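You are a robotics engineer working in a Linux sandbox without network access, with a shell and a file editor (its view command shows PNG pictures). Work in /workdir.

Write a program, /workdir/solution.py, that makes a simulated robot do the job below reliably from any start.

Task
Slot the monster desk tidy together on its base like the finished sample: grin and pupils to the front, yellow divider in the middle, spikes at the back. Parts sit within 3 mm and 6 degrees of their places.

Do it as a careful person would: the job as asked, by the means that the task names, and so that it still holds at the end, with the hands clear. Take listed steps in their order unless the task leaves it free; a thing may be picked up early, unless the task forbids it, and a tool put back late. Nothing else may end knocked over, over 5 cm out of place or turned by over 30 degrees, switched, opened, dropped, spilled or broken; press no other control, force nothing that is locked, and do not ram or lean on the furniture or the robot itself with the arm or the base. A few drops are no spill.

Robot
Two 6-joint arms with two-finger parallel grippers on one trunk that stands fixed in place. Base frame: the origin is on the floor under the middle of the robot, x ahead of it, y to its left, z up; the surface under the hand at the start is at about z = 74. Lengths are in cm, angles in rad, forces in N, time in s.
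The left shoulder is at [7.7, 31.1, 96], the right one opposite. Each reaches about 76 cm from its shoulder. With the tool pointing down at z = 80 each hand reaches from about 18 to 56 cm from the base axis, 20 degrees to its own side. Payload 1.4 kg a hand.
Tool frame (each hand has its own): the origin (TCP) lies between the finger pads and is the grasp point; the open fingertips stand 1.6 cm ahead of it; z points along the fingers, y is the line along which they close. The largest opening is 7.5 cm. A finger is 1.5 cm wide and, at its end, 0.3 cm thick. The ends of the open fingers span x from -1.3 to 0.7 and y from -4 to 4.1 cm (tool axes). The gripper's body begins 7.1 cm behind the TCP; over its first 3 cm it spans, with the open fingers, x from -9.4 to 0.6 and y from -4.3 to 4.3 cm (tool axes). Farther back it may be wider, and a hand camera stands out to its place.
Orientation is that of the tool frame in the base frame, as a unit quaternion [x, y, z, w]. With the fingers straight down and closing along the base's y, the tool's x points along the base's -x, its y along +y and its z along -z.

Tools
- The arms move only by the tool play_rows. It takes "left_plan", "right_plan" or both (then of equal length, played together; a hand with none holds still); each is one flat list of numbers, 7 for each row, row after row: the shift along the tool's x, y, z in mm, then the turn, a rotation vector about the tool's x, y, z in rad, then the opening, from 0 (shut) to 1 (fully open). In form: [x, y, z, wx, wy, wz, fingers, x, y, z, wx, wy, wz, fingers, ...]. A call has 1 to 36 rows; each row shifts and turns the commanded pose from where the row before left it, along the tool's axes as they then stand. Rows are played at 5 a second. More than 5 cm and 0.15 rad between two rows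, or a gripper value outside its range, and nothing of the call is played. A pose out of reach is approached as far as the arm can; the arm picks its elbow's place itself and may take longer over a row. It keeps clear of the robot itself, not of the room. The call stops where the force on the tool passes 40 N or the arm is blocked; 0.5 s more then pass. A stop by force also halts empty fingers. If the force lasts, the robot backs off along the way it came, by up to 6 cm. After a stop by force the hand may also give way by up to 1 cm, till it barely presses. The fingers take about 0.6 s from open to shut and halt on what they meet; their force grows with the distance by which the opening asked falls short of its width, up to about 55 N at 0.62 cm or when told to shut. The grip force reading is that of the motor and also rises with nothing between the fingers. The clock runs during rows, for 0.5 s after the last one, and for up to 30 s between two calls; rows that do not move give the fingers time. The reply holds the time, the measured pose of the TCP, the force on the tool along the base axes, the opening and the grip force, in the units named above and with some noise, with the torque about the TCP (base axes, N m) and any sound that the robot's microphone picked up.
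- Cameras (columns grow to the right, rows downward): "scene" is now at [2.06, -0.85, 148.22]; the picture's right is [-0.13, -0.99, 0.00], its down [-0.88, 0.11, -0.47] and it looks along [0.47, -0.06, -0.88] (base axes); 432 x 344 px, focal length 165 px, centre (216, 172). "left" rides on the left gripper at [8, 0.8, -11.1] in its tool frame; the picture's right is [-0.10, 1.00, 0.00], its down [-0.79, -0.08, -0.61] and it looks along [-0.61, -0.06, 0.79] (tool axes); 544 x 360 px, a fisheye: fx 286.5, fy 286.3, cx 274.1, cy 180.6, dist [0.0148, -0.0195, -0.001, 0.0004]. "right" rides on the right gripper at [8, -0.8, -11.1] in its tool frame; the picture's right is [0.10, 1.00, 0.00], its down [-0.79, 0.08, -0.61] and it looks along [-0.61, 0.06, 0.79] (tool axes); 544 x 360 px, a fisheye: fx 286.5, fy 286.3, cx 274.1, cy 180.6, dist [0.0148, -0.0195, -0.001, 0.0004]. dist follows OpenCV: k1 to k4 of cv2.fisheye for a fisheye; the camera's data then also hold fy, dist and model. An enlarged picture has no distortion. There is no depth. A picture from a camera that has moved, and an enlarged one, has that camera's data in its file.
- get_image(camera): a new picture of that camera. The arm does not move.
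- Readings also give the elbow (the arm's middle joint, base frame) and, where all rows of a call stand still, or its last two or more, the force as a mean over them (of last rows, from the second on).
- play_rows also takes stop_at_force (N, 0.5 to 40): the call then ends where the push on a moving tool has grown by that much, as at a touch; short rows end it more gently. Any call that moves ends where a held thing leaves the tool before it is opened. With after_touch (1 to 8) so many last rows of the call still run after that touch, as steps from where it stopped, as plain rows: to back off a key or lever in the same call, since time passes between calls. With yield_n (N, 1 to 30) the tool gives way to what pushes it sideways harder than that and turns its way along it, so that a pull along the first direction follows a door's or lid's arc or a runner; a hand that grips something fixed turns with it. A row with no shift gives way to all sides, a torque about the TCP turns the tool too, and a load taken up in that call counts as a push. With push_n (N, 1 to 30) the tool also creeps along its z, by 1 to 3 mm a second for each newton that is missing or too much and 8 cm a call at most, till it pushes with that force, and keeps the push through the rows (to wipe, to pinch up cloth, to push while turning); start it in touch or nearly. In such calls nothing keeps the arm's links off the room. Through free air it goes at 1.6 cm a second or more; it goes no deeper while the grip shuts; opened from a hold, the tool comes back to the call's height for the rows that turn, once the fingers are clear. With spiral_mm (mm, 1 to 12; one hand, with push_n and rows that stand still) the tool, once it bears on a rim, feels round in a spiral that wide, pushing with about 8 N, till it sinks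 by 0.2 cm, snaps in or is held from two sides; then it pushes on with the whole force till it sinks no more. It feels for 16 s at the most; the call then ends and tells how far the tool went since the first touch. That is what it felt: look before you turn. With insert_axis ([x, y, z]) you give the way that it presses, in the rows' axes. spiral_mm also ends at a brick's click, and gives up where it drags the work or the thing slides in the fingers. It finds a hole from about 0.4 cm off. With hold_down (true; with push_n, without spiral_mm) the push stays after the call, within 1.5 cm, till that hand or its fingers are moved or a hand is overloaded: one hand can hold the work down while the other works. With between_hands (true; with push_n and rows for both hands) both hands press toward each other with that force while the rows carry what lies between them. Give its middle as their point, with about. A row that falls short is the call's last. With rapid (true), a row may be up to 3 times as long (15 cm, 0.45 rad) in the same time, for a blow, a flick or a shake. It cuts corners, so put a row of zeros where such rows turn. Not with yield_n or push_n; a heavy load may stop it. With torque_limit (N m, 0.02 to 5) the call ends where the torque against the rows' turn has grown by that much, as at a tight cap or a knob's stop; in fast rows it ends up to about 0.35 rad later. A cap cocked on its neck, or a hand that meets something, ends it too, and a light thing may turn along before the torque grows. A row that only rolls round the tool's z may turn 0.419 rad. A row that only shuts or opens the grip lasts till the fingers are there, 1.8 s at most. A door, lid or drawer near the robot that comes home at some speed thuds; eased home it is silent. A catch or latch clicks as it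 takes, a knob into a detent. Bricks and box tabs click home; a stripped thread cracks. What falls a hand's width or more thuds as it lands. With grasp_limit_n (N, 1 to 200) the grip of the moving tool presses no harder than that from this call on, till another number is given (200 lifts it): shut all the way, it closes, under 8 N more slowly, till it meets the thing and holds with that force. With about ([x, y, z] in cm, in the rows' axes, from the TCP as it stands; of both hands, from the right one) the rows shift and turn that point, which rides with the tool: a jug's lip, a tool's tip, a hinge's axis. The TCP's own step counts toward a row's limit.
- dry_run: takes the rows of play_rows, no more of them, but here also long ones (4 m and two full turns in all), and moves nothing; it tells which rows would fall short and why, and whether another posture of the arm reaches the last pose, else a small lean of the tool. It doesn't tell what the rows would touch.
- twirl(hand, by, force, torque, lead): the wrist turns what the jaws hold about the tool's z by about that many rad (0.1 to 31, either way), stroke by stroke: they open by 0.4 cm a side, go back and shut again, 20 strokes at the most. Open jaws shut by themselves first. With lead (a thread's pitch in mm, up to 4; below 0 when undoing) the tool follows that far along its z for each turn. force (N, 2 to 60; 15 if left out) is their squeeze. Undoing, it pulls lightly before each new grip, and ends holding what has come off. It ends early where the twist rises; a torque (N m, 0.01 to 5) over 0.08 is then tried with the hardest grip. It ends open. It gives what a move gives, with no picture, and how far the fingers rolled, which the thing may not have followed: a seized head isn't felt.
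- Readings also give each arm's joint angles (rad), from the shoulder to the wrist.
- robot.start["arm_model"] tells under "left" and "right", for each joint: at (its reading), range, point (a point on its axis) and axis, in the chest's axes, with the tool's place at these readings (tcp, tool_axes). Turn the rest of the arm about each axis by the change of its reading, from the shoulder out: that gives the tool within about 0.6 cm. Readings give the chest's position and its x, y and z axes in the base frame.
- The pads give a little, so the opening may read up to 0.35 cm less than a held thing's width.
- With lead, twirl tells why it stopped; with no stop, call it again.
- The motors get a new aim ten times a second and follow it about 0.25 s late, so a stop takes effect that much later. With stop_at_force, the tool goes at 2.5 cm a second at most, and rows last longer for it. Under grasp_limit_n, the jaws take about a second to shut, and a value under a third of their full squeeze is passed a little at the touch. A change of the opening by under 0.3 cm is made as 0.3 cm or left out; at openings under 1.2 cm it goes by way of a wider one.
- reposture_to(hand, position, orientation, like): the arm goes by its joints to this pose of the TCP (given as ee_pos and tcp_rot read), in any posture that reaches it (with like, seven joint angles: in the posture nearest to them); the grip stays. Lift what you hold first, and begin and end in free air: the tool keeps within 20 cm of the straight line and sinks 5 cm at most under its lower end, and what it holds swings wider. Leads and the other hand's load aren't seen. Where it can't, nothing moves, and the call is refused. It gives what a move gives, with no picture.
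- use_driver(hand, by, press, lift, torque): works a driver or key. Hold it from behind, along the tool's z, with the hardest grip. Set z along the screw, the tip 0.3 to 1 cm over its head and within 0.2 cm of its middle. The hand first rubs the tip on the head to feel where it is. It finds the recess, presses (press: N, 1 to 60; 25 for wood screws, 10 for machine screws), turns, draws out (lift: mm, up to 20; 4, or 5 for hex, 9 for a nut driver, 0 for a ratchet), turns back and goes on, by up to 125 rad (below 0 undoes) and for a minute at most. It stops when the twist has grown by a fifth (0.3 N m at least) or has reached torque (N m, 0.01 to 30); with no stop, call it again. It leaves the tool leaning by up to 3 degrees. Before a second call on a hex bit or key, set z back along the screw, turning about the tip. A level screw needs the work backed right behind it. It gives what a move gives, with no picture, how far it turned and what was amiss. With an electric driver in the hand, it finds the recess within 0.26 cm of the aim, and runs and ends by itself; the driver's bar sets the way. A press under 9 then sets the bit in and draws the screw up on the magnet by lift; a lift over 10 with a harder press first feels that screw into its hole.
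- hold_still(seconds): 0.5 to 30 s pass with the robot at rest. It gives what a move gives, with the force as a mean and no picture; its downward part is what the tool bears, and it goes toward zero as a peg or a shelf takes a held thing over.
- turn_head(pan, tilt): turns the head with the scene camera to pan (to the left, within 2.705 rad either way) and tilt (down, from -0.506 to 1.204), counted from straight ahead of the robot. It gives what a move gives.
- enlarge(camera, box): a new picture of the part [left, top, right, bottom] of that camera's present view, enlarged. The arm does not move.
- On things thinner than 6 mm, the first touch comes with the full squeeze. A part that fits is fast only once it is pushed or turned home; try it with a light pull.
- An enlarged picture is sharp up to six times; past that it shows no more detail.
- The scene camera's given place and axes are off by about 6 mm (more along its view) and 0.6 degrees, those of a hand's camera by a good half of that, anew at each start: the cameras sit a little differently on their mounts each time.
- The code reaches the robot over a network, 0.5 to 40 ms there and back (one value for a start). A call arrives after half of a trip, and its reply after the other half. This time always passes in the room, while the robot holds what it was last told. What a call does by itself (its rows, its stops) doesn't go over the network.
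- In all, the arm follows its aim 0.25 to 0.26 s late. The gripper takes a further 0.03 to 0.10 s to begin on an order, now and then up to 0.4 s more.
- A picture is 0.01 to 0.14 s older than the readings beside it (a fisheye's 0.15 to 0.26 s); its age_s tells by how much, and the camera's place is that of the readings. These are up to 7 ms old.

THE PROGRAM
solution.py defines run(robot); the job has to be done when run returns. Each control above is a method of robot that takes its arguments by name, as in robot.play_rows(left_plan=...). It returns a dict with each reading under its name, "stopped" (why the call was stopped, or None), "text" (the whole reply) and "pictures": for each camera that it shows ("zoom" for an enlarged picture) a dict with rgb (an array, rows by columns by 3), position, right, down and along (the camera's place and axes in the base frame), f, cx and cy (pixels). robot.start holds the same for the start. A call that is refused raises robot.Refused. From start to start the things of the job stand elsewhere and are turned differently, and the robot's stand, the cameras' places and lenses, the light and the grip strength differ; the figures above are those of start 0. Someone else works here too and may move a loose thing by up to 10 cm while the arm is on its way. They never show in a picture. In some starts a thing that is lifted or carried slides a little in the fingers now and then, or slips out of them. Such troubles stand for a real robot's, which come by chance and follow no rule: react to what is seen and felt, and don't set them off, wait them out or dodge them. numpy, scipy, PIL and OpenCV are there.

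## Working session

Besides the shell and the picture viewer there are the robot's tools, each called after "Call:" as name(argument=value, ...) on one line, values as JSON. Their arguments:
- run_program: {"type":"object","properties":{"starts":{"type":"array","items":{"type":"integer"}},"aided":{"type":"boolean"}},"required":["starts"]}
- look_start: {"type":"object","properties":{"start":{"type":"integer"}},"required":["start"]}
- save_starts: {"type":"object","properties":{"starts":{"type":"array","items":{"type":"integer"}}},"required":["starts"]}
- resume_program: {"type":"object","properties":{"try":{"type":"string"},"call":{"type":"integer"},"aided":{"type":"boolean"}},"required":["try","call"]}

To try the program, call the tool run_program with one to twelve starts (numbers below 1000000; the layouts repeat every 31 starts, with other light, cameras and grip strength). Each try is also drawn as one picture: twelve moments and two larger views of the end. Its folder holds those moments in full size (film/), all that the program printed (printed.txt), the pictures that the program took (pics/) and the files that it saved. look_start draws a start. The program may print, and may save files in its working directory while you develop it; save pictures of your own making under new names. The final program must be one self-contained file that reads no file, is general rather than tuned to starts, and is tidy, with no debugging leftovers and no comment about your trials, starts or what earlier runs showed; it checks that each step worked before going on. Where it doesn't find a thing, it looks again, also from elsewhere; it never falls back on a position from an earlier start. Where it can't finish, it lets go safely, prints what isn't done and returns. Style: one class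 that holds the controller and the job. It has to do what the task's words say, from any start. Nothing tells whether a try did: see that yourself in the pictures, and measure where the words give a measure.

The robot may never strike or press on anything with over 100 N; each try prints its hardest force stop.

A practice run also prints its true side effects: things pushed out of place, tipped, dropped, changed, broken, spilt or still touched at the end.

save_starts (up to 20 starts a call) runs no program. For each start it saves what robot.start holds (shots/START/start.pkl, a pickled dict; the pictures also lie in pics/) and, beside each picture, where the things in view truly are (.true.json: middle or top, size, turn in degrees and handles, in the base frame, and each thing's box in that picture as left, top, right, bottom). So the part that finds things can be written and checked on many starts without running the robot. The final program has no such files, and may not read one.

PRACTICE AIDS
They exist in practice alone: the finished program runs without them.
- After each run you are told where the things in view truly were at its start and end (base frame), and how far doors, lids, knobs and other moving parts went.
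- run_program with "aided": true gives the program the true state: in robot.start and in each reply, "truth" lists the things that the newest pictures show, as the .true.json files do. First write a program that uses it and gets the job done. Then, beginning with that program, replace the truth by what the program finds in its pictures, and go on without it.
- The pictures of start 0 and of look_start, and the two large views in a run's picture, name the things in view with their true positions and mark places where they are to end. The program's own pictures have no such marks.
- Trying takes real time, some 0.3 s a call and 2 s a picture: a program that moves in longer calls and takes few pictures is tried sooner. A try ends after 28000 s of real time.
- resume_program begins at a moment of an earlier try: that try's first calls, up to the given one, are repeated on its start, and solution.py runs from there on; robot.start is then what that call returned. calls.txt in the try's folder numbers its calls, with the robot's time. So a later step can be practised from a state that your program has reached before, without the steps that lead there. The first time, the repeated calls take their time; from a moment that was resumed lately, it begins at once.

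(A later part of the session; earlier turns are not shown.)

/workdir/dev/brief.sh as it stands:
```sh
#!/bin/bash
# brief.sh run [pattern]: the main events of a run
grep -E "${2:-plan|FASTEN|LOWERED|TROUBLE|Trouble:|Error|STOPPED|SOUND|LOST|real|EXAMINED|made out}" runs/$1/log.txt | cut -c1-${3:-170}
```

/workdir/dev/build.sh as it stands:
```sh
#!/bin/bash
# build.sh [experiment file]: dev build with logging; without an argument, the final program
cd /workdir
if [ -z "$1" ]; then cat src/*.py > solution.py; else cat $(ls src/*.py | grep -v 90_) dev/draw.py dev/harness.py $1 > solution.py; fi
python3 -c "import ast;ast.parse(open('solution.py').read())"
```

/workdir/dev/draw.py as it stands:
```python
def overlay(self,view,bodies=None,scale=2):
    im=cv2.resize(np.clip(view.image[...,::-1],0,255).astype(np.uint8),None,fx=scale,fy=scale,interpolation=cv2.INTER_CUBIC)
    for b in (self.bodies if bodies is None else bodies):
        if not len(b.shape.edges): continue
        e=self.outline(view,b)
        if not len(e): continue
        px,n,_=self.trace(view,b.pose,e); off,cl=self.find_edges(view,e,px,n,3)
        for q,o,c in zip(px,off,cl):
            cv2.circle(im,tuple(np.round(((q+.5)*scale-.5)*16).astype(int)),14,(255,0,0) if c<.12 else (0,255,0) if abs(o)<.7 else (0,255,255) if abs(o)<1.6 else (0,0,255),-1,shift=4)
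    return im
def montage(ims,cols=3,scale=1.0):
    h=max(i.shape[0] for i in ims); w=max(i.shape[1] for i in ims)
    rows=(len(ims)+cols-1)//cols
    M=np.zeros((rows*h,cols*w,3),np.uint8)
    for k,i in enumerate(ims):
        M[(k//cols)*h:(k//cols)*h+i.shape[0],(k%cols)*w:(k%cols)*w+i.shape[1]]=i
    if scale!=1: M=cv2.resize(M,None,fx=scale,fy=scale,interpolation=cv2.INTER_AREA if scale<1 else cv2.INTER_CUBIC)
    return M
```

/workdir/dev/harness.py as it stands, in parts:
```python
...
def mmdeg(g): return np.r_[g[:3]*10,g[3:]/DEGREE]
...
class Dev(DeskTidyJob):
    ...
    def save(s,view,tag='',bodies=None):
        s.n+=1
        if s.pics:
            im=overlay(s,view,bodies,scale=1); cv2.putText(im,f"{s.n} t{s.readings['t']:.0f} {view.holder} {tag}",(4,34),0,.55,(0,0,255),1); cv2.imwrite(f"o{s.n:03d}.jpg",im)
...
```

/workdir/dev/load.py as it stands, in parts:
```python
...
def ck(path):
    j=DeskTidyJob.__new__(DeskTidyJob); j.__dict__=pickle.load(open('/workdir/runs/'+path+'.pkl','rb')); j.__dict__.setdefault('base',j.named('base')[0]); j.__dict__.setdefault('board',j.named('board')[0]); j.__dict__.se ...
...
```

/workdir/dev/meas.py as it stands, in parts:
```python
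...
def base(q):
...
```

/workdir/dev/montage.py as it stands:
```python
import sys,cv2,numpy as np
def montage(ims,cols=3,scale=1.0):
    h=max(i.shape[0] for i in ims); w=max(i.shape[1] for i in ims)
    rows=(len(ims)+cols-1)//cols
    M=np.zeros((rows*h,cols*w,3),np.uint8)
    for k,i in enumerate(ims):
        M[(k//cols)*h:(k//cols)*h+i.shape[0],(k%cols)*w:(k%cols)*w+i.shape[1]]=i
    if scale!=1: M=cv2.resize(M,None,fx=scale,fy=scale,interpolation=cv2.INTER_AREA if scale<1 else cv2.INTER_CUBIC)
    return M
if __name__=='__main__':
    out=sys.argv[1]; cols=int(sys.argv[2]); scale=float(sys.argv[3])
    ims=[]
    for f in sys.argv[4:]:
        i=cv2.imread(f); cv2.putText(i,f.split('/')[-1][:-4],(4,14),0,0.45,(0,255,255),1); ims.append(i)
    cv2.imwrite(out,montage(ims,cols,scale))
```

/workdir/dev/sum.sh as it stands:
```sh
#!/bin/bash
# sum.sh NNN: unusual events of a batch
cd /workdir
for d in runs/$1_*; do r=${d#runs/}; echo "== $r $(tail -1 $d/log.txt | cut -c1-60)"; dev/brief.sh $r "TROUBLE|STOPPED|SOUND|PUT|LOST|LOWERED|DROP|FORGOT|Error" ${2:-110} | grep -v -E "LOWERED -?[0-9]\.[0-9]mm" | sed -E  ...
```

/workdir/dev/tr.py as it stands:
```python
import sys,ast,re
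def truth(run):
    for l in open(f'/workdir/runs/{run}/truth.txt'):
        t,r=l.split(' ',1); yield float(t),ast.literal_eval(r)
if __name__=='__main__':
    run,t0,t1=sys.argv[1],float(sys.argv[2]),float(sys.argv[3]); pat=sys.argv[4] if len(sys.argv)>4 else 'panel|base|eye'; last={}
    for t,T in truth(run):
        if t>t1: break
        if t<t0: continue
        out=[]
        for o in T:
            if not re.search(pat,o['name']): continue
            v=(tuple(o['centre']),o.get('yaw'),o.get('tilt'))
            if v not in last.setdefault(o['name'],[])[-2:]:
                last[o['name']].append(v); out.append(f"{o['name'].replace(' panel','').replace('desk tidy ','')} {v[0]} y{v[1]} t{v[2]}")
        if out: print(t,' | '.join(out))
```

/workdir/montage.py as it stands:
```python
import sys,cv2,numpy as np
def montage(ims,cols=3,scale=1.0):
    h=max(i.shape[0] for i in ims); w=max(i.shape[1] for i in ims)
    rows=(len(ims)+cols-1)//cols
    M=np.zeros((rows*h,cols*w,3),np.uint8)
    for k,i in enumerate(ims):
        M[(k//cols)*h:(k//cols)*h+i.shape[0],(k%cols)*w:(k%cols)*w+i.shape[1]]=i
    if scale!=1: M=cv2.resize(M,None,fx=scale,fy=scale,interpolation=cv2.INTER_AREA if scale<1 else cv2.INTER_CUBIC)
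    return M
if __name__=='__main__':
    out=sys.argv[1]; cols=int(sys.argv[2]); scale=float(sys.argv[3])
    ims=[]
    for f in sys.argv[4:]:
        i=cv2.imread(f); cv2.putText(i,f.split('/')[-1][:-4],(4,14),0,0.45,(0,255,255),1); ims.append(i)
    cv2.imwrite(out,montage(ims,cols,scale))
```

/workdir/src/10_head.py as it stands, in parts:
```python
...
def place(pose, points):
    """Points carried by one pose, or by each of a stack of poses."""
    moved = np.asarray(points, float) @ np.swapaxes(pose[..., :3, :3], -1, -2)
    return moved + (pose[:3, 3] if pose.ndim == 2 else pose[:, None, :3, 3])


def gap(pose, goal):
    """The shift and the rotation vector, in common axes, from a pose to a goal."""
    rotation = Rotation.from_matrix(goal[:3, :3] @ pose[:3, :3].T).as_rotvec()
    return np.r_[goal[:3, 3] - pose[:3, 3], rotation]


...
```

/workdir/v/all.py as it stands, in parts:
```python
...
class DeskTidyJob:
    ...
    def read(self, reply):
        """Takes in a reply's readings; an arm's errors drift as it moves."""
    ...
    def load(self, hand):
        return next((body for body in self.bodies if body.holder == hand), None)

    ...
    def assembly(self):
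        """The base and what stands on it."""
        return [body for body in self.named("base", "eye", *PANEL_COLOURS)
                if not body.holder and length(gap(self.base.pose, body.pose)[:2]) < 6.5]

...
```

Call:
run_program(starts=[3104,3107,3112,3117,3118,3115,3116,3122], aided=true)

```text
start 3104: the program ran to its end; ended at 687 s after 468 calls; force stops 0; side effects: none; picture: runs/049_start3104/film.png
truly, at the start (base frame, cm): side panel middle [44.5, 29.5, 79.2], turned -90.0 degrees; side panel middle [44.5, 44.0, 79.2], turned -90.0 degrees; spiked panel middle [57.0, 45.0, 80.9], turned -90.0 degrees; divider panel middle [60.5, 29.5, 78.9], turned -90.0 degrees; face panel middle [46.0, -5.5, 79.5], turned -90.0 degrees; wooden eye middle [38.6, -34.8, 75.5], turned 82.0 degrees; wooden eye middle [50.9, -5.1, 76.4], turned -131.0 degrees; red jumper middle [53.3, -54.9, 76.7], its own corners (two of the hem, then the upper outer ends) [[54.2, -45.6, 74.5], [58.5, -66.1, 74.2], [52.2, -57.0, 74.1], [51.0, -55.7, 74.1]], the middle of its top edge [60.5, -57.4, 74.2], 15% lying open; finished desk tidy middle [58.3, -20.5, 81.6], turned -90.0 degrees
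truly, at the end (base frame, cm): side panel middle [50.6, 7.1, 79.9], turned 180.0 degrees; side panel middle [50.6, 17.1, 79.9], turned 180.0 degrees; spiked panel middle [54.7, 12.0, 82.3], turned 90.0 degrees; divider panel middle [50.7, 12.1, 80.3], turned 90.0 degrees; face panel middle [46.6, 12.1, 80.9], turned -90.0 degrees; wooden eye middle [46.6, 9.5, 85.8], turned -90.0 degrees; wooden eye middle [46.6, 14.7, 85.8], turned -90.0 degrees; red jumper middle [53.3, -54.9, 76.7], its own corners (two of the hem, then the upper outer ends) [[54.2, -45.6, 74.5], [58.5, -66.1, 74.2], [52.2, -57.0, 74.1], [51.0, -55.7, 74.1]], the middle of its top edge [60.5, -57.4, 74.2], 15% lying open
The desk tidy is complete.

start 3107: the program ran to its end; ended at 754 s after 479 calls; force stops 0; side effects: none; picture: runs/049_start3107/film.png
truly, at the start (base frame, cm): side panel middle [34.5, 29.5, 79.2], turned -90.0 degrees; side panel middle [34.5, 44.0, 79.2], turned -90.0 degrees; spiked panel middle [47.0, 45.0, 80.9], turned -90.0 degrees; divider panel middle [50.5, 29.5, 78.9], turned -90.0 degrees; face panel middle [36.0, -5.5, 79.5], turned -90.0 degrees; wooden eye middle [26.1, 5.9, 76.4], turned -109.0 degrees; wooden eye middle [22.6, -30.4, 74.8], turned -30.0 degrees; desk tidy base middle [40.5, 12.0, 75.6], turned -90.0 degrees; desk tidy project board middle [39.5, 12.0, 75.4], turned -90.0 degrees; finished desk tidy middle [48.3, -20.5, 81.6], turned -90.0 degrees
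truly, at the end (base frame, cm): side panel middle [40.5, 7.0, 79.9], turned 0.0 degrees; side panel middle [40.5, 17.0, 79.9], turned -180.0 degrees; spiked panel middle [44.5, 12.0, 82.3], turned 90.0 degrees; divider panel middle [40.5, 12.0, 80.3], turned -90.0 degrees; face panel middle [36.5, 12.0, 80.9], turned -90.0 degrees; wooden eye middle [36.6, 14.6, 85.8], turned -90.0 degrees; wooden eye middle [36.5, 9.4, 85.8], turned -90.0 degrees; red jumper middle [43.3, -54.9, 76.7], its own corners (two of the hem, then the upper outer ends) [[44.2, -45.6, 74.5], [48.5, -66.1, 74.2], [42.2, -57.0, 74.1], [41.0, -55.7, 74.1]], the middle of its top edge [50.5, -57.4, 74.2], 15% lying open; desk tidy project board middle [39.5, 12.0, 75.4], turned -90.0 degrees; desk tidy base middle [40.5, 12.0, 75.6], turned -90.0 degrees; finished desk tidy middle [48.3, -20.5, 81.6], turned -90.0 degrees
The desk tidy is complete.

start 3112: the program ran to its end; ended at 707 s after 465 calls; force stops 0; side effects: none; picture: runs/049_start3112/film.png
truly, at the start (base frame, cm): side panel middle [39.5, 9.5, 79.2], turned -90.0 degrees; side panel middle [39.5, 24.0, 79.2], turned -90.0 degrees; spiked panel middle [52.0, 25.0, 80.9], turned -90.0 degrees; divider panel middle [55.5, 9.5, 78.9], turned -90.0 degrees; face panel middle [41.0, -25.5, 79.5], turned -90.0 degrees; wooden eye middle [29.0, -40.1, 76.4], turned -5.0 degrees; wooden eye middle [25.0, -20.6, 74.8], turned 75.0 degrees; desk tidy base middle [45.5, -8.0, 75.6], turned -90.0 degrees; desk tidy project board middle [44.5, -8.0, 75.4], turned -90.0 degrees; finished desk tidy middle [53.3, -40.5, 81.6], turned -90.0 degrees
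truly, at the end (base frame, cm): side panel middle [45.7, -12.9, 79.9], turned 180.0 degrees; side panel middle [45.7, -2.9, 79.9], turned 0.0 degrees; spiked panel middle [49.7, -7.9, 82.3], turned -90.0 degrees; divider panel middle [45.7, -7.9, 80.3], turned -90.0 degrees; face panel middle [41.7, -7.9, 80.9], turned -90.0 degrees; wooden eye middle [41.7, -5.3, 85.8], turned -90.0 degrees; wooden eye middle [41.7, -10.5, 85.8], turned -90.0 degrees; finished desk tidy middle [53.3, -40.5, 81.6], turned -90.0 degrees
The desk tidy is complete.

start 3117: the program ran to its end; ended at 744 s after 510 calls; force stops 0; side effects: none; picture: runs/049_start3117/film.png
truly, at the start (base frame, cm): side panel middle [44.5, 24.5, 79.2], turned -90.0 degrees; side panel middle [44.5, 39.0, 79.2], turned -90.0 degrees; spiked panel middle [57.0, 40.0, 80.9], turned -90.0 degrees; divider panel middle [60.5, 24.5, 78.9], turned -90.0 degrees; face panel middle [46.0, -10.5, 79.5], turned -90.0 degrees; wooden eye middle [57.7, -6.8, 76.4], turned -107.0 degrees; wooden eye middle [45.4, -36.4, 74.8], turned 39.0 degrees; red jumper middle [53.3, -59.9, 76.7], its own corners (two of the hem, then the upper outer ends) [[54.2, -50.6, 74.5], [58.5, -71.1, 74.2], [52.2, -62.0, 74.1], [51.0, -60.7, 74.1]], the middle of its top edge [60.5, -62.4, 74.2], 15% lying open; finished desk tidy middle [58.3, -25.5, 81.6], turned -90.0 degrees
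truly, at the end (base frame, cm): side panel middle [50.6, 2.0, 79.9], turned 0.0 degrees; side panel middle [50.6, 12.0, 79.9], turned -180.0 degrees; spiked panel middle [54.6, 7.0, 82.3], turned 90.0 degrees; divider panel middle [50.6, 7.0, 80.3], turned -90.0 degrees; face panel middle [46.5, 7.0, 80.9], turned -90.0 degrees; wooden eye middle [46.6, 9.5, 85.8], turned -90.0 degrees; wooden eye middle [46.6, 4.4, 85.8], turned -90.0 degrees; red jumper middle [53.3, -59.9, 76.7], its own corners (two of the hem, then the upper outer ends) [[54.2, -50.6, 74.5], [58.5, -71.1, 74.2], [52.2, -62.0, 74.1], [51.0, -60.7, 74.1]], the middle of its top edge [60.5, -62.4, 74.2], 15% lying open
The desk tidy is complete.

start 3118: the program ran to its end; ended at 670 s after 459 calls; force stops 0; side effects: none; picture: runs/049_start3118/film.png
truly, at the start (base frame, cm): side panel middle [39.5, 14.5, 79.2], turned -90.0 degrees; side panel middle [39.5, 29.0, 79.2], turned -90.0 degrees; spiked panel middle [52.0, 30.0, 80.9], turned -90.0 degrees; divider panel middle [55.5, 14.5, 78.9], turned -90.0 degrees; face panel middle [41.0, -20.5, 79.5], turned -90.0 degrees; wooden eye middle [25.6, -44.8, 74.8], turned 120.0 degrees; wooden eye middle [33.3, -13.3, 76.4], turned -123.0 degrees; desk tidy base middle [45.5, -3.0, 75.6], turned -90.0 degrees; desk tidy project board middle [44.5, -3.0, 75.4], turned -90.0 degrees; finished desk tidy middle [53.3, -35.5, 81.6], turned -90.0 degrees; red jumper middle [48.3, -69.9, 76.7], its own corners (two of the hem, then the upper outer ends) [[49.2, -60.6, 74.5], [53.6, -81.1, 74.2], [47.3, -72.0, 74.1], [46.1, -70.7, 74.1]], the middle of its top edge [55.5, -72.3, 74.2], 15% lying open
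truly, at the end (base frame, cm): side panel middle [45.7, -7.9, 79.9], turned 0.0 degrees; side panel middle [45.7, 2.1, 79.9], turned 180.0 degrees; spiked panel middle [49.7, -3.0, 82.3], turned -90.0 degrees; divider panel middle [45.7, -3.0, 80.3], turned -90.0 degrees; face panel middle [41.7, -2.9, 80.9], turned -90.0 degrees; wooden eye middle [41.7, -5.5, 85.8], turned -90.0 degrees; wooden eye middle [41.7, -0.3, 85.8], turned -90.0 degrees; finished desk tidy middle [53.3, -35.5, 81.6], turned -90.0 degrees; red jumper middle [48.3, -69.9, 76.7], its own corners (two of the hem, then the upper outer ends) [[49.2, -60.6, 74.5], [53.6, -81.1, 74.2], [47.3, -72.0, 74.1], [46.1, -70.7, 74.1]], the middle of its top edge [55.5, -72.3, 74.2], 15% lying open
The desk tidy is complete.

start 3115: the program ran to its end; ended at 738 s after 504 calls; force stops 0; side effects: none; picture: runs/049_start3115/film.png
truly, at the start (base frame, cm): side panel middle [49.5, 9.5, 79.2], turned -90.0 degrees; side panel middle [49.5, 24.0, 79.2], turned -90.0 degrees; spiked panel middle [62.0, 25.0, 80.9], turned -90.0 degrees; divider panel middle [65.5, 9.5, 78.9], turned -90.0 degrees; face panel middle [51.0, -25.5, 79.5], turned -90.0 degrees; wooden eye middle [52.5, -50.7, 75.5], turned -4.0 degrees; wooden eye middle [52.0, -42.5, 76.4], turned 149.0 degrees
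truly, at the end (base frame, cm): side panel middle [52.7, -12.4, 79.9], turned 179.0 degrees; side panel middle [52.9, -2.4, 79.9], turned -1.0 degrees; spiked panel middle [56.8, -7.5, 82.3], turned -91.0 degrees; divider panel middle [52.8, -7.4, 80.3], turned 89.0 degrees; face panel middle [48.8, -7.3, 80.9], turned -91.0 degrees; wooden eye middle [48.7, -9.9, 85.8], turned -90.0 degrees; wooden eye middle [48.9, -4.7, 85.8], turned -91.0 degrees
The desk tidy is complete.

start 3116: the program ran to its end; ended at 696 s after 482 calls; force stops 0; side effects: none; picture: runs/049_start3116/film.png
truly, at the start (base frame, cm): side panel middle [44.5, 9.5, 79.2], turned -90.0 degrees; side panel middle [44.5, 24.0, 79.2], turned -90.0 degrees; spiked panel middle [57.0, 25.0, 80.9], turned -90.0 degrees; divider panel middle [60.5, 9.5, 78.9], turned -90.0 degrees; face panel middle [46.0, -25.5, 79.5], turned -90.0 degrees; wooden eye middle [39.7, -15.2, 76.4], turned 98.0 degrees; wooden eye middle [41.1, -51.0, 75.5], turned 114.0 degrees; desk tidy base middle [50.5, -8.0, 75.6], turned -90.0 degrees; desk tidy project board middle [49.5, -8.0, 75.4], turned -90.0 degrees; finished desk tidy middle [58.3, -40.5, 81.6], turned -90.0 degrees
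truly, at the end (base frame, cm): side panel middle [51.1, -12.9, 79.9], turned -180.0 degrees; side panel middle [51.0, -2.9, 79.9], turned 0.0 degrees; spiked panel middle [55.1, -7.9, 82.3], turned -90.0 degrees; divider panel middle [51.0, -7.9, 80.3], turned -90.0 degrees; face panel middle [47.1, -7.9, 80.9], turned -90.0 degrees; wooden eye middle [47.1, -10.5, 85.8], turned -91.0 degrees; wooden eye middle [47.1, -5.3, 85.8], turned -89.0 degrees
The desk tidy is complete.

start 3122: the program ran to its end; ended at 768 s after 541 calls; force stops 0; side effects: none; picture: runs/049_start3122/film.png
truly, at the start (base frame, cm): side panel middle [49.5, 14.5, 79.2], turned -90.0 degrees; side panel middle [49.5, 29.0, 79.2], turned -90.0 degrees; spiked panel middle [62.0, 30.0, 80.9], turned -90.0 degrees; divider panel middle [65.5, 14.5, 78.9], turned -90.0 degrees; face panel middle [51.0, -20.5, 79.5], turned -90.0 degrees; wooden eye middle [38.8, -1.0, 76.4], turned 139.0 degrees; wooden eye middle [45.7, -13.9, 76.4], turned 171.0 degrees; desk tidy base middle [55.5, -3.0, 75.6], turned -90.0 degrees; desk tidy project board middle [54.5, -3.0, 75.4], turned -90.0 degrees; finished desk tidy middle [63.3, -35.5, 81.6], turned -90.0 degrees
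truly, at the end (base frame, cm): side panel middle [55.5, -8.0, 79.9], turned 178.0 degrees; side panel middle [55.8, 2.0, 79.9], turned -2.0 degrees; spiked panel middle [59.6, -3.1, 82.3], turned -91.0 degrees; divider panel middle [55.6, -3.0, 80.3], turned 89.0 degrees; face panel middle [51.6, -2.9, 80.9], turned -91.0 degrees; wooden eye middle [51.6, -5.4, 85.8], turned -90.0 degrees; wooden eye middle [51.7, -0.3, 85.8], turned -91.0 degrees
truly, parts that move: second right window handle turns from 0 (shut) to 90 (open) degrees: 0 at the start, 0 to 0 on the way, 0 at the end
The desk tidy is complete.
```

```bash
cd /workdir && dev/sum.sh 049 130 | cut -c1-140 | head -50; cp -r src bak/src_049
```

```text
== 049_start3104  686.6 #468 real 817 cpu 145 MB 285
== 049_start3107  754.4 #479 real 858 cpu 149 MB 288
== 049_start3112  707.0 #465 real 877 cpu 156 MB 284
== 049_start3115  737.6 #504 real 884 cpu 151 MB 287
== 049_start3116  696.5 #482 real 836 cpu 131 MB 282
== 049_start3117  744.2 #510 real 903 cpu 166 MB 289
== 049_start3118  670.0 #459 real 817 cpu 149 MB 285
== 049_start3122  768.3 #541 real 928 cpu 139 MB 290
```

```bash
cd /workdir && ls runs | tail -9 && diff -rq src bak/src_049; tail -3 solution.py
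```

```text
048_start110
049_start3104
049_start3107
049_start3112
049_start3115
049_start3116
049_start3117
049_start3118
049_start3122
Dev.find_flat=find_flat
def experiment(j):
    j.run()
```

```bash
cd /workdir && dev/build.sh dev/x12.py
```

```text
(no output)
```

Call:
run_program(starts=[3193,3196,3199,3203,3206,3212,3217,3220], aided=true)

```text
start 3193: the program ran to its end; ended at 883 s after 576 calls; force stops 0; side effects: none; picture: runs/050_start3193/film.png
truly, at the start (base frame, cm): side panel middle [39.5, 14.5, 79.2], turned -90.0 degrees; side panel middle [39.5, 29.0, 79.2], turned -90.0 degrees; spiked panel middle [52.0, 30.0, 80.9], turned -90.0 degrees; divider panel middle [55.5, 14.5, 78.9], turned -90.0 degrees; face panel middle [41.0, -20.5, 79.5], turned -90.0 degrees; wooden eye middle [31.0, -39.4, 76.4], turned -152.0 degrees; wooden eye middle [46.9, -17.8, 76.4], turned 0.0 degrees; desk tidy project board middle [44.5, -3.0, 75.4], turned -90.0 degrees; desk tidy base middle [45.5, -3.0, 75.6], turned -90.0 degrees; finished desk tidy middle [53.3, -35.5, 81.6], turned -90.0 degrees; red jumper middle [48.3, -69.9, 76.7], its own corners (two of the hem, then the upper outer ends) [[49.2, -60.6, 74.5], [53.5, -81.1, 74.2], [47.2, -72.0, 74.1], [46.0, -70.7, 74.1]], the middle of its top edge [55.5, -72.4, 74.2], 15% lying open
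truly, at the end (base frame, cm): side panel middle [45.8, -7.8, 79.9], turned 0.0 degrees; side panel middle [45.8, 2.2, 79.9], turned 180.0 degrees; spiked panel middle [49.7, -2.8, 82.3], turned -90.0 degrees; divider panel middle [45.7, -2.8, 80.3], turned -90.0 degrees; face panel middle [41.8, -2.8, 80.9], turned -90.0 degrees; wooden eye middle [41.7, -0.2, 85.8], turned -90.0 degrees; wooden eye middle [41.7, -5.4, 85.8], turned -89.0 degrees; finished desk tidy middle [53.3, -35.5, 81.6], turned -90.0 degrees; red jumper middle [48.3, -69.9, 76.7], its own corners (two of the hem, then the upper outer ends) [[49.2, -60.6, 74.5], [53.5, -81.1, 74.2], [47.2, -72.0, 74.1], [46.0, -70.7, 74.1]], the middle of its top edge [55.5, -72.4, 74.2], 15% lying open
Setback: the divider slipped out of the left hand.
Setback: the left hand was stopped on its way.
Setback: the face slipped out of the right hand.
Setback: the eye is not where it was.
The desk tidy is complete.

start 3196: the program ran to its end; ended at 1019 s after 717 calls; force stops 0; side effects: none; picture: runs/050_start3196/film.png
truly, at the start (base frame, cm): side panel middle [44.5, 19.5, 79.2], turned -90.0 degrees; side panel middle [44.5, 34.0, 79.2], turned -90.0 degrees; spiked panel middle [57.0, 35.0, 80.9], turned -90.0 degrees; divider panel middle [60.5, 19.5, 78.9], turned -90.0 degrees; face panel middle [46.0, -15.5, 79.5], turned -90.0 degrees; wooden eye middle [34.5, -22.7, 76.4], turned -122.0 degrees; wooden eye middle [41.1, -27.7, 76.4], turned 61.0 degrees; desk tidy base middle [50.5, 2.0, 75.6], turned -90.0 degrees; desk tidy project board middle [49.5, 2.0, 75.4], turned -90.0 degrees; finished desk tidy middle [58.3, -30.5, 81.6], turned -90.0 degrees
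truly, at the end (base frame, cm): side panel middle [50.2, -3.0, 79.9], turned 0.0 degrees; side panel middle [50.1, 7.0, 79.9], turned -180.0 degrees; spiked panel middle [54.2, 2.0, 82.3], turned -89.0 degrees; divider panel middle [50.2, 2.0, 80.3], turned -89.0 degrees; face panel middle [46.2, 2.0, 80.9], turned -89.0 degrees; wooden eye middle [46.1, 4.6, 85.8], turned -90.0 degrees; wooden eye middle [46.2, -0.6, 85.8], turned -89.0 degrees
truly, parts that move: second right window handle turns from 0 (shut) to 90 (open) degrees: 0 at the start, 0 to 0 on the way, 0 at the end
Setback: the divider slipped out of the left hand.
Setback: the spiked slipped out of the left hand.
Setback: the face slipped out of the right hand.
Setback: the eye slipped out of the right hand.
The desk tidy is complete.

start 3199: the program ran to its end; ended at 1059 s after 735 calls; force stops 0; side effects: none; picture: runs/050_start3199/film.png
truly, at the start (base frame, cm): side panel middle [44.5, 19.5, 79.2], turned -90.0 degrees; side panel middle [44.5, 34.0, 79.2], turned -90.0 degrees; spiked panel middle [57.0, 35.0, 80.9], turned -90.0 degrees; divider panel middle [60.5, 19.5, 78.9], turned -90.0 degrees; face panel middle [46.0, -15.5, 79.5], turned -90.0 degrees; wooden eye middle [36.8, -17.5, 76.4], turned -74.0 degrees; wooden eye middle [40.3, -36.9, 76.4], turned -153.0 degrees; red jumper middle [53.3, -64.9, 76.7], its own corners (two of the hem, then the upper outer ends) [[54.2, -55.6, 74.5], [58.5, -76.1, 74.2], [52.2, -67.0, 74.1], [51.0, -65.7, 74.1]], the middle of its top edge [60.5, -67.4, 74.2], 15% lying open; finished desk tidy middle [58.3, -30.5, 81.6], turned -90.0 degrees
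truly, at the end (base frame, cm): side panel middle [50.6, -2.9, 79.9], turned 0.0 degrees; side panel middle [50.6, 7.1, 79.9], turned -180.0 degrees; spiked panel middle [54.6, 2.1, 82.3], turned 90.0 degrees; divider panel middle [50.6, 2.1, 80.3], turned 90.0 degrees; face panel middle [46.6, 2.1, 80.9], turned -90.0 degrees; wooden eye middle [46.6, -0.5, 85.8], turned -90.0 degrees; wooden eye middle [46.6, 4.7, 85.8], turned -90.0 degrees; red jumper middle [53.3, -64.9, 76.7], its own corners (two of the hem, then the upper outer ends) [[54.2, -55.6, 74.5], [58.5, -76.1, 74.2], [52.2, -67.0, 74.1], [51.0, -65.7, 74.1]], the middle of its top edge [60.5, -67.4, 74.2], 15% lying open
Setback: the divider slipped out of the left hand.
Setback: the spiked slipped out of the left hand.
Setback: the left hand missed the spiked.
Setback: the spiked slipped out of the left hand.
Setback: the spiked slipped out of the left hand.
Setback: the face slipped out of the right hand.
Setback: the eye slipped out of the right hand.
The desk tidy is complete.

start 3203: the program ran to its end; ended at 1111 s after 724 calls; force stops 0; side effects: none; picture: runs/050_start3203/film.png
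truly, at the start (base frame, cm): side panel middle [44.5, 14.5, 79.2], turned -90.0 degrees; side panel middle [44.5, 29.0, 79.2], turned -90.0 degrees; spiked panel middle [57.0, 30.0, 80.9], turned -90.0 degrees; divider panel middle [60.5, 14.5, 78.9], turned -90.0 degrees; face panel middle [46.0, -20.5, 79.5], turned -90.0 degrees; wooden eye middle [61.2, -9.5, 76.4], turned 130.0 degrees; wooden eye middle [48.6, -43.8, 76.4], turned 110.0 degrees; finished desk tidy middle [58.3, -35.5, 81.6], turned -90.0 degrees; red jumper middle [53.3, -69.9, 76.7], its own corners (two of the hem, then the upper outer ends) [[54.2, -60.6, 74.5], [58.6, -81.1, 74.2], [52.3, -72.0, 74.1], [51.1, -70.7, 74.1]], the middle of its top edge [60.5, -72.3, 74.2], 15% lying open
truly, at the end (base frame, cm): side panel middle [50.9, 2.0, 79.9], turned 0.0 degrees; side panel middle [50.9, -8.0, 79.9], turned 0.0 degrees; spiked panel middle [54.9, -3.0, 82.3], turned 90.0 degrees; divider panel middle [50.9, -3.0, 80.3], turned -90.0 degrees; face panel middle [46.9, -2.9, 80.9], turned -90.0 degrees; wooden eye middle [47.0, -5.5, 85.8], turned -90.0 degrees; wooden eye middle [47.0, -0.3, 85.8], turned -90.0 degrees
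Setback: the eye slipped out of the right hand.
Setback: the side slipped out of the right hand.
Setback: the hands cannot meet.
Setback: the divider slipped out of the left hand.
Setback: the spiked slipped out of the left hand.
The desk tidy is complete.

start 3206: the program ran to its end; ended at 1224 s after 778 calls; force stops 0; side effects: none; picture: runs/050_start3206/film.png
truly, at the start (base frame, cm): side panel middle [44.5, 29.5, 79.2], turned -90.0 degrees; side panel middle [44.5, 44.0, 79.2], turned -90.0 degrees; spiked panel middle [57.0, 45.0, 80.9], turned -90.0 degrees; divider panel middle [60.5, 29.5, 78.9], turned -90.0 degrees; face panel middle [46.0, -5.5, 79.5], turned -90.0 degrees; wooden eye middle [43.1, -24.1, 76.4], turned 71.0 degrees; wooden eye middle [37.1, -24.3, 76.4], turned 41.0 degrees; red jumper middle [53.3, -54.9, 76.7], its own corners (two of the hem, then the upper outer ends) [[54.2, -45.6, 74.5], [58.6, -66.1, 74.2], [52.2, -57.0, 74.1], [51.1, -55.7, 74.1]], the middle of its top edge [60.5, -57.3, 74.2], 15% lying open; finished desk tidy middle [58.3, -20.5, 81.6], turned -90.0 degrees
truly, at the end (base frame, cm): side panel middle [50.7, 7.2, 79.9], turned 0.0 degrees; side panel middle [50.7, 17.2, 79.9], turned -180.0 degrees; spiked panel middle [54.7, 12.2, 82.3], turned 90.0 degrees; divider panel middle [50.7, 12.2, 80.3], turned -90.0 degrees; face panel middle [46.7, 12.2, 80.9], turned -90.0 degrees; wooden eye middle [46.7, 9.6, 85.8], turned -88.0 degrees; wooden eye middle [46.7, 14.8, 85.8], turned -89.0 degrees; red jumper middle [53.3, -54.9, 76.7], its own corners (two of the hem, then the upper outer ends) [[54.2, -45.6, 74.5], [58.6, -66.1, 74.2], [52.2, -57.0, 74.1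], [51.1, -55.7, 74.1]], the middle of its top edge [60.5, -57.3, 74.2], 15% lying open
Setback: the divider slipped out of the left hand.
Setback: the left hand was stopped on its way.
Setback: the face slipped out of the left hand.
Setback: what should bear the face is out of place.
Setback: what should bear the face is out of place.
Setback: what should bear the face is out of place.
Setback: what should bear the face is out of place.
Setback: the eye slipped out of the right hand.
The desk tidy is complete.

start 3212: the program ran to its end; ended at 757 s after 507 calls; force stops 0; side effects: none; picture: runs/050_start3212/film.png
truly, at the start (base frame, cm): side panel middle [39.5, 19.5, 79.2], turned -90.0 degrees; side panel middle [39.5, 34.0, 79.2], turned -90.0 degrees; spiked panel middle [52.0, 35.0, 80.9], turned -90.0 degrees; divider panel middle [55.5, 19.5, 78.9], turned -90.0 degrees; face panel middle [41.0, -15.5, 79.5], turned -90.0 degrees; wooden eye middle [34.3, -24.2, 76.4], turned -80.0 degrees; wooden eye middle [29.3, -20.8, 76.4], turned 14.0 degrees; desk tidy base middle [45.5, 2.0, 75.6], turned -90.0 degrees; desk tidy project board middle [44.5, 2.0, 75.4], turned -90.0 degrees; finished desk tidy middle [53.3, -30.5, 81.6], turned -90.0 degrees
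truly, at the end (base frame, cm): side panel middle [45.5, -3.1, 80.0], turned 0.0 degrees; side panel middle [45.5, 7.0, 79.9], turned 180.0 degrees; spiked panel middle [49.5, 1.9, 82.3], turned 90.0 degrees; divider panel middle [45.5, 2.0, 80.3], turned -90.0 degrees; face panel middle [41.5, 2.0, 80.9], turned -90.0 degrees; wooden eye middle [41.5, 4.5, 85.8], turned -90.0 degrees; wooden eye middle [41.5, -0.7, 85.8], turned -90.0 degrees; red jumper middle [48.3, -64.9, 76.7], its own corners (two of the hem, then the upper outer ends) [[49.2, -55.6, 74.5], [53.5, -76.1, 74.2], [47.2, -67.0, 74.1], [46.0, -65.7, 74.1]], the middle of its top edge [55.5, -67.4, 74.2], 15% lying open; finished desk tidy middle [53.3, -30.5, 81.6], turned -90.0 degrees
Setback: the left hand was stopped on its way.
Setback: the spiked slipped out of the left hand.
Setback: the right hand was stopped on its way.
Setback: the eye slipped out of the right hand.
The desk tidy is complete.

start 3217: the program ran to its end; ended at 1043 s after 687 calls; force stops 0; side effects: none; picture: runs/050_start3217/film.png
truly, at the start (base frame, cm): side panel middle [39.5, 24.5, 79.2], turned -90.0 degrees; side panel middle [39.5, 39.0, 79.2], turned -90.0 degrees; spiked panel middle [52.0, 40.0, 80.9], turned -90.0 degrees; divider panel middle [55.5, 24.5, 78.9], turned -90.0 degrees; face panel middle [41.0, -10.5, 79.5], turned -90.0 degrees; wooden eye middle [48.1, -7.6, 76.4], turned 13.0 degrees; wooden eye middle [34.6, -5.5, 76.4], turned -21.0 degrees; red jumper middle [48.3, -59.9, 76.7], its own corners (two of the hem, then the upper outer ends) [[49.2, -50.6, 74.5], [53.6, -71.1, 74.2], [47.3, -62.0, 74.1], [46.1, -60.7, 74.1]], the middle of its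 top edge [55.5, -62.3, 74.2], 15% lying open; finished desk tidy middle [53.3, -25.5, 81.6], turned -90.0 degrees; desk tidy base middle [45.5, 7.0, 75.6], turned -90.0 degrees; desk tidy project board middle [44.5, 7.0, 75.4], turned -90.0 degrees
truly, at the end (base frame, cm): side panel middle [45.6, 2.0, 79.9], turned -180.0 degrees; side panel middle [45.6, 12.0, 79.9], turned 0.0 degrees; spiked panel middle [49.6, 7.0, 82.3], turned 90.0 degrees; divider panel middle [45.6, 7.0, 80.3], turned 90.0 degrees; face panel middle [41.6, 7.0, 80.9], turned -90.0 degrees; wooden eye middle [41.6, 4.4, 85.8], turned -89.0 degrees; wooden eye middle [41.6, 9.6, 85.8], turned -90.0 degrees; red jumper middle [48.3, -59.9, 76.7], its own corners (two of the hem, then the upper outer ends) [[49.2, -50.6, 74.5], [53.6, -71.1, 74.2], [47.3, -62.0, 74.1], [46.1, -60.7, 74.1]], the middle of its top edge [55.5, -62.3, 74.2], 15% lying open
Setback: the side slipped out of the left hand.
Setback: the divider slipped out of the left hand.
Setback: the spiked slipped out of the left hand.
Setback: the eye slipped out of the left hand.
The desk tidy is complete.

start 3220: the program ran to its end; ended at 858 s after 552 calls; force stops 0; side effects: none; picture: runs/050_start3220/film.png
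truly, at the start (base frame, cm): side panel middle [34.5, 24.5, 79.2], turned -90.0 degrees; side panel middle [34.5, 39.0, 79.2], turned -90.0 degrees; spiked panel middle [47.0, 40.0, 80.9], turned -90.0 degrees; divider panel middle [50.5, 24.5, 78.9], turned -90.0 degrees; face panel middle [36.0, -10.5, 79.5], turned -90.0 degrees; wooden eye middle [32.6, -4.8, 76.4], turned -149.0 degrees; wooden eye middle [32.3, -13.2, 76.4], turned -36.0 degrees; desk tidy base middle [40.5, 7.0, 75.6], turned -90.0 degrees; desk tidy project board middle [39.5, 7.0, 75.4], turned -90.0 degrees; finished desk tidy middle [48.3, -25.5, 81.6], turned -90.0 degrees
truly, at the end (base frame, cm): side panel middle [40.6, 2.0, 79.9], turned -180.0 degrees; side panel middle [40.6, 12.0, 79.9], turned 0.0 degrees; spiked panel middle [44.5, 7.0, 82.3], turned 90.0 degrees; divider panel middle [40.5, 6.9, 80.3], turned -90.0 degrees; face panel middle [36.5, 6.9, 80.9], turned -90.0 degrees; wooden eye middle [36.5, 9.5, 85.8], turned -90.0 degrees; wooden eye middle [36.6, 4.3, 85.8], turned -90.0 degrees; red jumper middle [43.3, -59.9, 76.7], its own corners (two of the hem, then the upper outer ends) [[44.2, -50.6, 74.5], [48.5, -71.1, 74.2], [42.2, -62.0, 74.1], [41.0, -60.7, 74.1]], the middle of its top edge [50.5, -62.4, 74.2], 15% lying open; finished desk tidy middle [48.3, -25.5, 81.6], turned -90.0 degrees
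Setback: the divider slipped out of the left hand.
Setback: the left hand was stopped on its way.
Setback: the face slipped out of the left hand.
Setback: the eye slipped out of the left hand.
The desk tidy is complete.
```

```bash
cd /workdir && dev/build.sh && for d in runs/050_*; do echo "== $d $(tail -1 $d/log.txt | cut -c1-50)"; dev/brief.sh ${d#runs/} "TROUBLE|STOPPED|DROPPED|Error" 100 | grep -v "slipped out" | cut -c1-100 | head -14; done
```

```text
== runs/050_start3193  883.0 #576 real 1007 cpu 210 MB 287
 235.4 #145 DROPPED divider 10
 400.0 #257 DROPPED spiked 3.3
 403.6 #259 TROUBLE the left hand was stopped on its way
 493.4 #328 DROPPED face 5
 648.5 #427 TROUBLE the eye is not where it was
== runs/050_start3196 1019.0 #717 real 1086 cpu 203 MB 290
 221.1 #155 DROPPED divider 8
 496.5 #345 DROPPED spiked 3
 498.3 #346 STOPPED stopped in row 3 (left hand): the held thing left the tool; the commanded pose i
 648.4 #467 DROPPED face 6
 841.9 #593 DROPPED eye 7
== runs/050_start3199 1059.1 #735 real 1084 cpu 212 MB 292
 222.8 #150 DROPPED divider 8
 406.9 #277 DROPPED spiked 3.3
 465.7 #319 TROUBLE the left hand missed the spiked
 499.3 #346 STOPPED stopped in row 7 (left hand): the held thing left the tool; the commanded pose i
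 553.2 #383 STOPPED stopped in row 7 (left hand): the held thing left the tool; the commanded pose i
 738.7 #514 DROPPED face 5
 880.1 #617 DROPPED eye 5
== runs/050_start3203 1111.5 #724 real 1140 cpu 224 MB 287
 108.7 #49 DROPPED eye 4.5
 165.6 #87 DROPPED side 8
 387.9 #239 TROUBLE the hands cannot meet
 516.4 #316 DROPPED divider 2.6
 681.2 #430 DROPPED spiked 5
== runs/050_start3206 1224.0 #778 real 1246 cpu 253 MB 287
 312.9 #199 DROPPED divider 12
 509.4 #331 DROPPED spiked 3.3
 512.4 #333 TROUBLE the left hand was stopped on its way
 634.8 #422 DROPPED face 7
 722.1 #464 TROUBLE what should bear the face is out of place
 752.2 #479 TROUBLE what should bear the face is out of place
 782.1 #494 TROUBLE what should bear the face is out of place
 811.8 #509 TROUBLE what should bear the face is out of place
 946.4 #594 DROPPED eye 2.6
== runs/050_start3212  756.9 #507 real 823 cpu 150 MB 280
 213.3 #135 DROPPED divider 3
 216.6 #137 TROUBLE the left hand was stopped on its way
 316.8 #208 DROPPED spiked 4.5
 482.0 #319 DROPPED face 2.6
 485.0 #321 TROUBLE the right hand was stopped on its way
 594.3 #398 DROPPED eye 10
== runs/050_start3217 1043.1 #687 real 1055 cpu 197 MB 293
 112.4 #49 DROPPED side 12
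 452.5 #267 DROPPED divider 7
 619.8 #395 DROPPED spiked 5
 836.9 #558 DROPPED eye 4.5
== runs/050_start3220  858.1 #552 real 953 cpu 188 MB 288
 239.6 #152 DROPPED divider 4.5
 404.7 #256 DROPPED spiked 3
 407.5 #258 TROUBLE the left hand was stopped on its way
 489.0 #318 DROPPED face 3.3
 653.4 #428 DROPPED eye 8
```

```bash
cd /workdir && dev/brief.sh 050_start3206 "." 230 | awk '$1>700 && $1<850' | grep -v steer | sed -E 's/ cam ([0-9.]+)mm [0-9.]+d/ c\1/; s/sam:[0-9]+\/[0-9.]+ //' | cut -c1-190 | head -44; python3 dev/tr.py 050_start3206 600 860 "side|base" | cut -c1-150 | head
```

```text
 707.0 #459 TAKEN left 0.53 33.2 rise 3.73
 707.0 #460     look 170 left c1.2 eye:10/0.70 eye:75/0.49 fac*:148/0.61 d[-0.1 -0.7  0.9  0.1  1.2 -0.2] 
 722.1 #463     look 171 right c2.4 sid:73/0.96 sid:72/0.99 spi:30/0.97 bas:269/0.56 div:241/0.88 fac*:320/1.00 d[ 0.6 -0.8 -0.9  0.  -1.5  0.1] 
 722.1 #464     look 172 left c0.5 sid:89/0.96 sid:94/0.91 spi:131/0.62 bas:81/0.21 eye:75/0.64 div:98/0.65 fac:150/0.60  
 722.1 #464 TROUBLE what should bear the face is out of place
 737.2 #474     look 173 None c0.1 sid:102/1.00 sid:80/1.00 spi:195/0.71 bas:261/0.85 eye:75/1.00 eye:75/1.00 div:217/0.94 fac:230/0.92  
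 737.2 #474 ADVANCE face
 737.2 #474 plan face left [18. 38. 93.] 1.60 left [ 0.5   0.   -0.87 -2.1   0.    6.87] w 0.6 lean 0 insert cpu 0.0
 737.2 #475     look 174 left c0.3 sid:67/0.97 sid:61/1.00 spi:6/1.00 bas:191/0.77 div:68/0.63 fac*:149/0.68 d[ 0.  -0.3  0.3 -0.1 -0.1  0.1] 
 752.2 #478     look 175 right c1.0 sid:83/0.86 sid:66/0.98 spi:6/0.83 bas:268/0.57 div:241/0.94 fac*:330/0.99 d[-2.2  0.8 -0.5  0.2  0.2  0.2] 
 752.2 #479     look 176 left c1.2 sid:88/0.95 sid:140/0.81 spi:142/0.62 bas:85/0.24 eye:51/0.69 div:107/0.56 fac:150/0.62  
 752.2 #479 TROUBLE what should bear the face is out of place
 767.4 #489     look 177 None c0.1 sid:102/1.00 sid:80/1.00 spi:195/0.72 bas:261/0.87 eye:75/1.00 eye:75/1.00 div:216/0.94 fac:234/0.88  
 767.4 #489 ADVANCE face
 767.4 #489 plan face left [18.2 37.8 92.9] 1.85 left [ 0.5   0.   -0.87 -2.1   0.    6.87] w 0.6 lean 0 insert cpu 0.0
 767.4 #490     look 178 left c0.1 sid:65/0.95 sid:57/1.00 bas:188/0.80 div:64/0.73 fac*:148/0.70 d[ 0.1 -0.1  0.2 -0.1 -0.1  0. ] 
 782.1 #493     look 179 right c0.4 sid:82/0.85 sid:65/1.00 spi:7/0.86 bas:269/0.56 div:180/0.91 fac*:326/0.98 d[-0.8  0.1 -0.9  0.1  0.3  0.2] 
 782.1 #494     look 180 left c0.4 sid:96/0.89 sid:146/0.79 spi:143/0.57 bas:87/0.21 eye:43/0.74 div:107/0.62 fac:149/0.58  
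 782.1 #494 TROUBLE what should bear the face is out of place
 797.3 #504     look 181 None c0.1 sid:102/0.99 sid:80/1.00 spi:195/0.71 bas:261/0.85 eye:75/1.00 eye:75/1.00 div:217/0.94 fac:236/0.87  
 797.3 #504 ADVANCE face
 797.3 #504 plan face left [18.2 37.8 92.8] 0.94 left [ 0.5   0.   -0.87 -2.1   0.    6.87] w 0.6 lean 0 insert cpu 0.0
 797.3 #505     look 182 left c0.3 sid:68/0.97 sid:57/1.00 bas:185/0.83 div:59/0.71 fac*:148/0.70 d[-0.1 -0.4  0.3 -0.1 -0.1 -0. ] 
 811.8 #508     look 183 right c0.6 sid:84/0.85 sid:68/0.97 spi:6/0.83 bas:268/0.56 div:227/0.91 fac*:326/0.99 d[-1.2 -0.1 -0.7  0.   0.2  0.3] 
 811.8 #509     look 184 left c0.8 sid:89/0.94 sid:143/0.81 spi:142/0.61 bas:87/0.23 eye:47/0.66 div:107/0.61 fac:149/0.54  
 811.8 #509 TROUBLE what should bear the face is out of place
 827.1 #519     look 185 None c0.1 sid:102/0.99 sid:80/1.00 spi:195/0.71 bas:261/0.85 eye:75/1.00 eye:75/1.00 div:221/0.93 fac:235/0.90  
 827.1 #519 ADVANCE face
 827.1 #519 plan face left [18.1 37.9 92.9] 1.05 left [ 0.5   0.   -0.87 -2.1   0.    6.87] w 0.6 lean 0 insert cpu 0.0
 827.1 #520     look 186 left c0.3 sid:63/0.95 sid:57/1.00 bas:187/0.78 div:64/0.69 fac*:146/0.61 d[-0.1 -0.3  0.3 -0.1 -0.1 -0. ] 
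 841.8 #523     look 187 right c0.7 sid:82/0.88 sid:68/0.96 spi:11/0.91 bas:269/0.55 div:241/0.86 fac*:326/0.96 d[-0.6 -0.8 -1.1 -0.4  0.3  0.1] 
 841.8 #524     look 188 left c0.4 sid:91/0.95 sid:138/0.81 spi:141/0.60 bas:88/0.76 eye:49/0.73 div:105/0.73 fac:150/0.58  
 844.7 #526     look 189 right c0.3 sid:65/0.95 sid:66/0.98 spi:13/0.85 bas:268/0.56 div:172/0.90 fac*:332/0.99 d[-0.2  0.3  0.2  0.1 -0.   0.1] 
 844.7 #526   off [-0.2  1.7 96.9  0.3  0.2 -0.1] F [-0.6, 0.7, -0.2] w 0.53
 846.3 #528     look 190 right c0.1 sid:64/0.92 sid:66/0.97 spi:14/1.00 bas:269/0.54 div:160/0.85 fac*:339/1.00 d[ 0.2  0.1 -0.1  0.1 -0.   0.1] 
 846.3 #529     look 191 left c0.2 sid:84/0.99 sid:141/0.85 spi:133/0.54 bas:82/0.22 eye:31/0.81 div:104/0.62 fac:149/0.64  
 846.3 #529   off [-0.  -0.8 87.5 -0.1  0.2 -0. ] F [-0.4, 0.0, 0.0] w 0.53
 848.8 #531     look 192 right c0.4 sid:64/0.94 sid:69/1.00 spi:14/1.00 bas:268/0.53 div:159/0.87 fac*:337/0.99 d[-0.   0.1 -0.2  0.1 -0.   0. ] 
 848.8 #532     look 193 left c0.0 sid:117/0.74 sid:131/0.81 spi:132/0.59 bas:83/0.72 eye:32/0.75 div:104/0.74 fac:150/0.66  
 848.8 #532   off [ 0.6  1.2 85.9  0.2  0.1 -0. ] F [0.6, 0.3, 0.7] w 0.53
606.3 side (50.7, 7.2, 79.9) y0.0 t0 | side (50.7, 17.2, 79.9) y-180.0 t0 | base (50.6, 12.2, 75.6) y-90.0 t0
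```

```bash
cd /workdir && python3 montage.py v/m.png 2 0.9 runs/050_start3206/o{171,172}.jpg; dev/brief.sh 044_start1030 "TROUBLE" 2>/dev/null | head -3; ls runs/044_start1030 | head -20
```

```text
calls.txt
film
film.png
pics
printed.txt
solution.py
```

View /workdir/v/m.png

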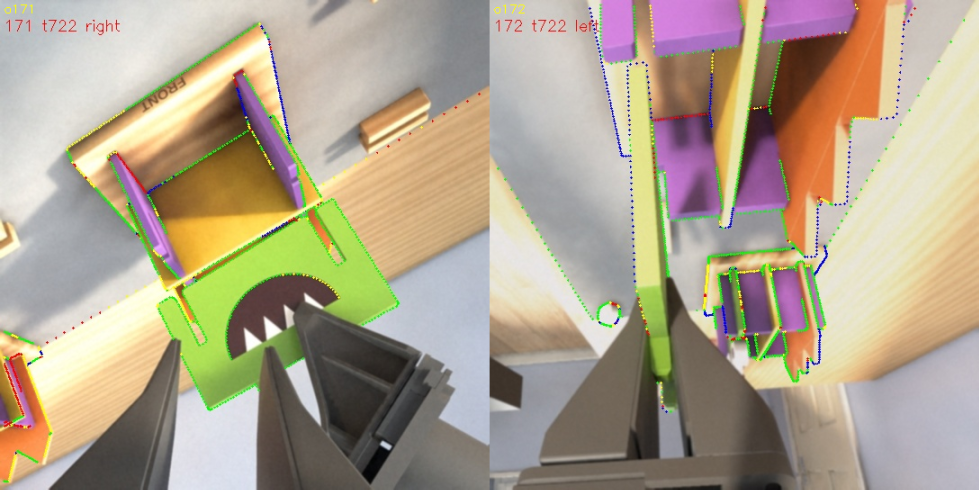

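```bash
cd /workdir && python3 - <<'E'
from PIL import Image
a=Image.open('runs/050_start3206/o172.jpg'); b=Image.open('runs/050_start3206/o171.jpg'); print(a.size)
w=a.size[0]/544
A=a.crop((int(70*w),0,int(490*w),int(300*w))).resize((840,600),Image.LANCZOS); B=b.crop((int(150*w),0,int(400*w),int(300*w))).resize((500,600),Image.LANCZOS)
m=Image.new('RGB',(1340,600)); m.paste(A,(0,0)); m.paste(B,(840,0)); m.save('v/m.png')
E
cat > v/t.py <<'E'
exec(open('/workdir/dev/load.py').read())
j=ck('050_start3206/ck464')
for b in j.assembly(): print(b.kind,mmdeg(gap(np.eye(4),inverse(j.base.pose)@b.pose)).round(1) if 'mmdeg' in globals() else (place(inverse(j.base.pose)@b.pose,np.zeros(3)),np.degrees(gap(j.base.pose,b.pose)[3:])), b.support,len(b.spots))
print(j.base.pose)
E
python3 v/t.py; python3 dev/tr.py 050_start3206 500 860 "spiked" | cut -c1-150 | tail -3
```

```text
(544, 544)
side (array([5.02, 0.02, 0.7 ]), array([ -0.51,  -0.53, -90.15])) 0.9550561797752809 89
side (array([-5.04,  0.02,  0.7 ]), array([ -0.24,  -0.3 , -89.91])) 0.9148936170212766 94
spiked (array([-0.02,  4.03,  1.4 ]), array([  -0.23,   -0.24, -179.8 ])) 0.6183206106870229 131
base (array([0., 0., 0.]), array([0., 0., 0.])) 0.20987654320987653 81
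divider (array([-0.06,  0.05,  1.4 ]), array([   0.41,   -0.24, -179.93])) 0.6530612244897959 98
[[-0.    1.    0.   51.19]
 [-1.   -0.    0.   12.23]
 [ 0.   -0.    1.   74.88]
 [ 0.    0.    0.    1.  ]]
587.6 spiked (54.6, 12.3, 84.1) y91.0 t0
589.4 spiked (54.6, 12.2, 82.5) y91.0 t0
590.8 spiked (54.7, 12.2, 82.3) y90.0 t0
```

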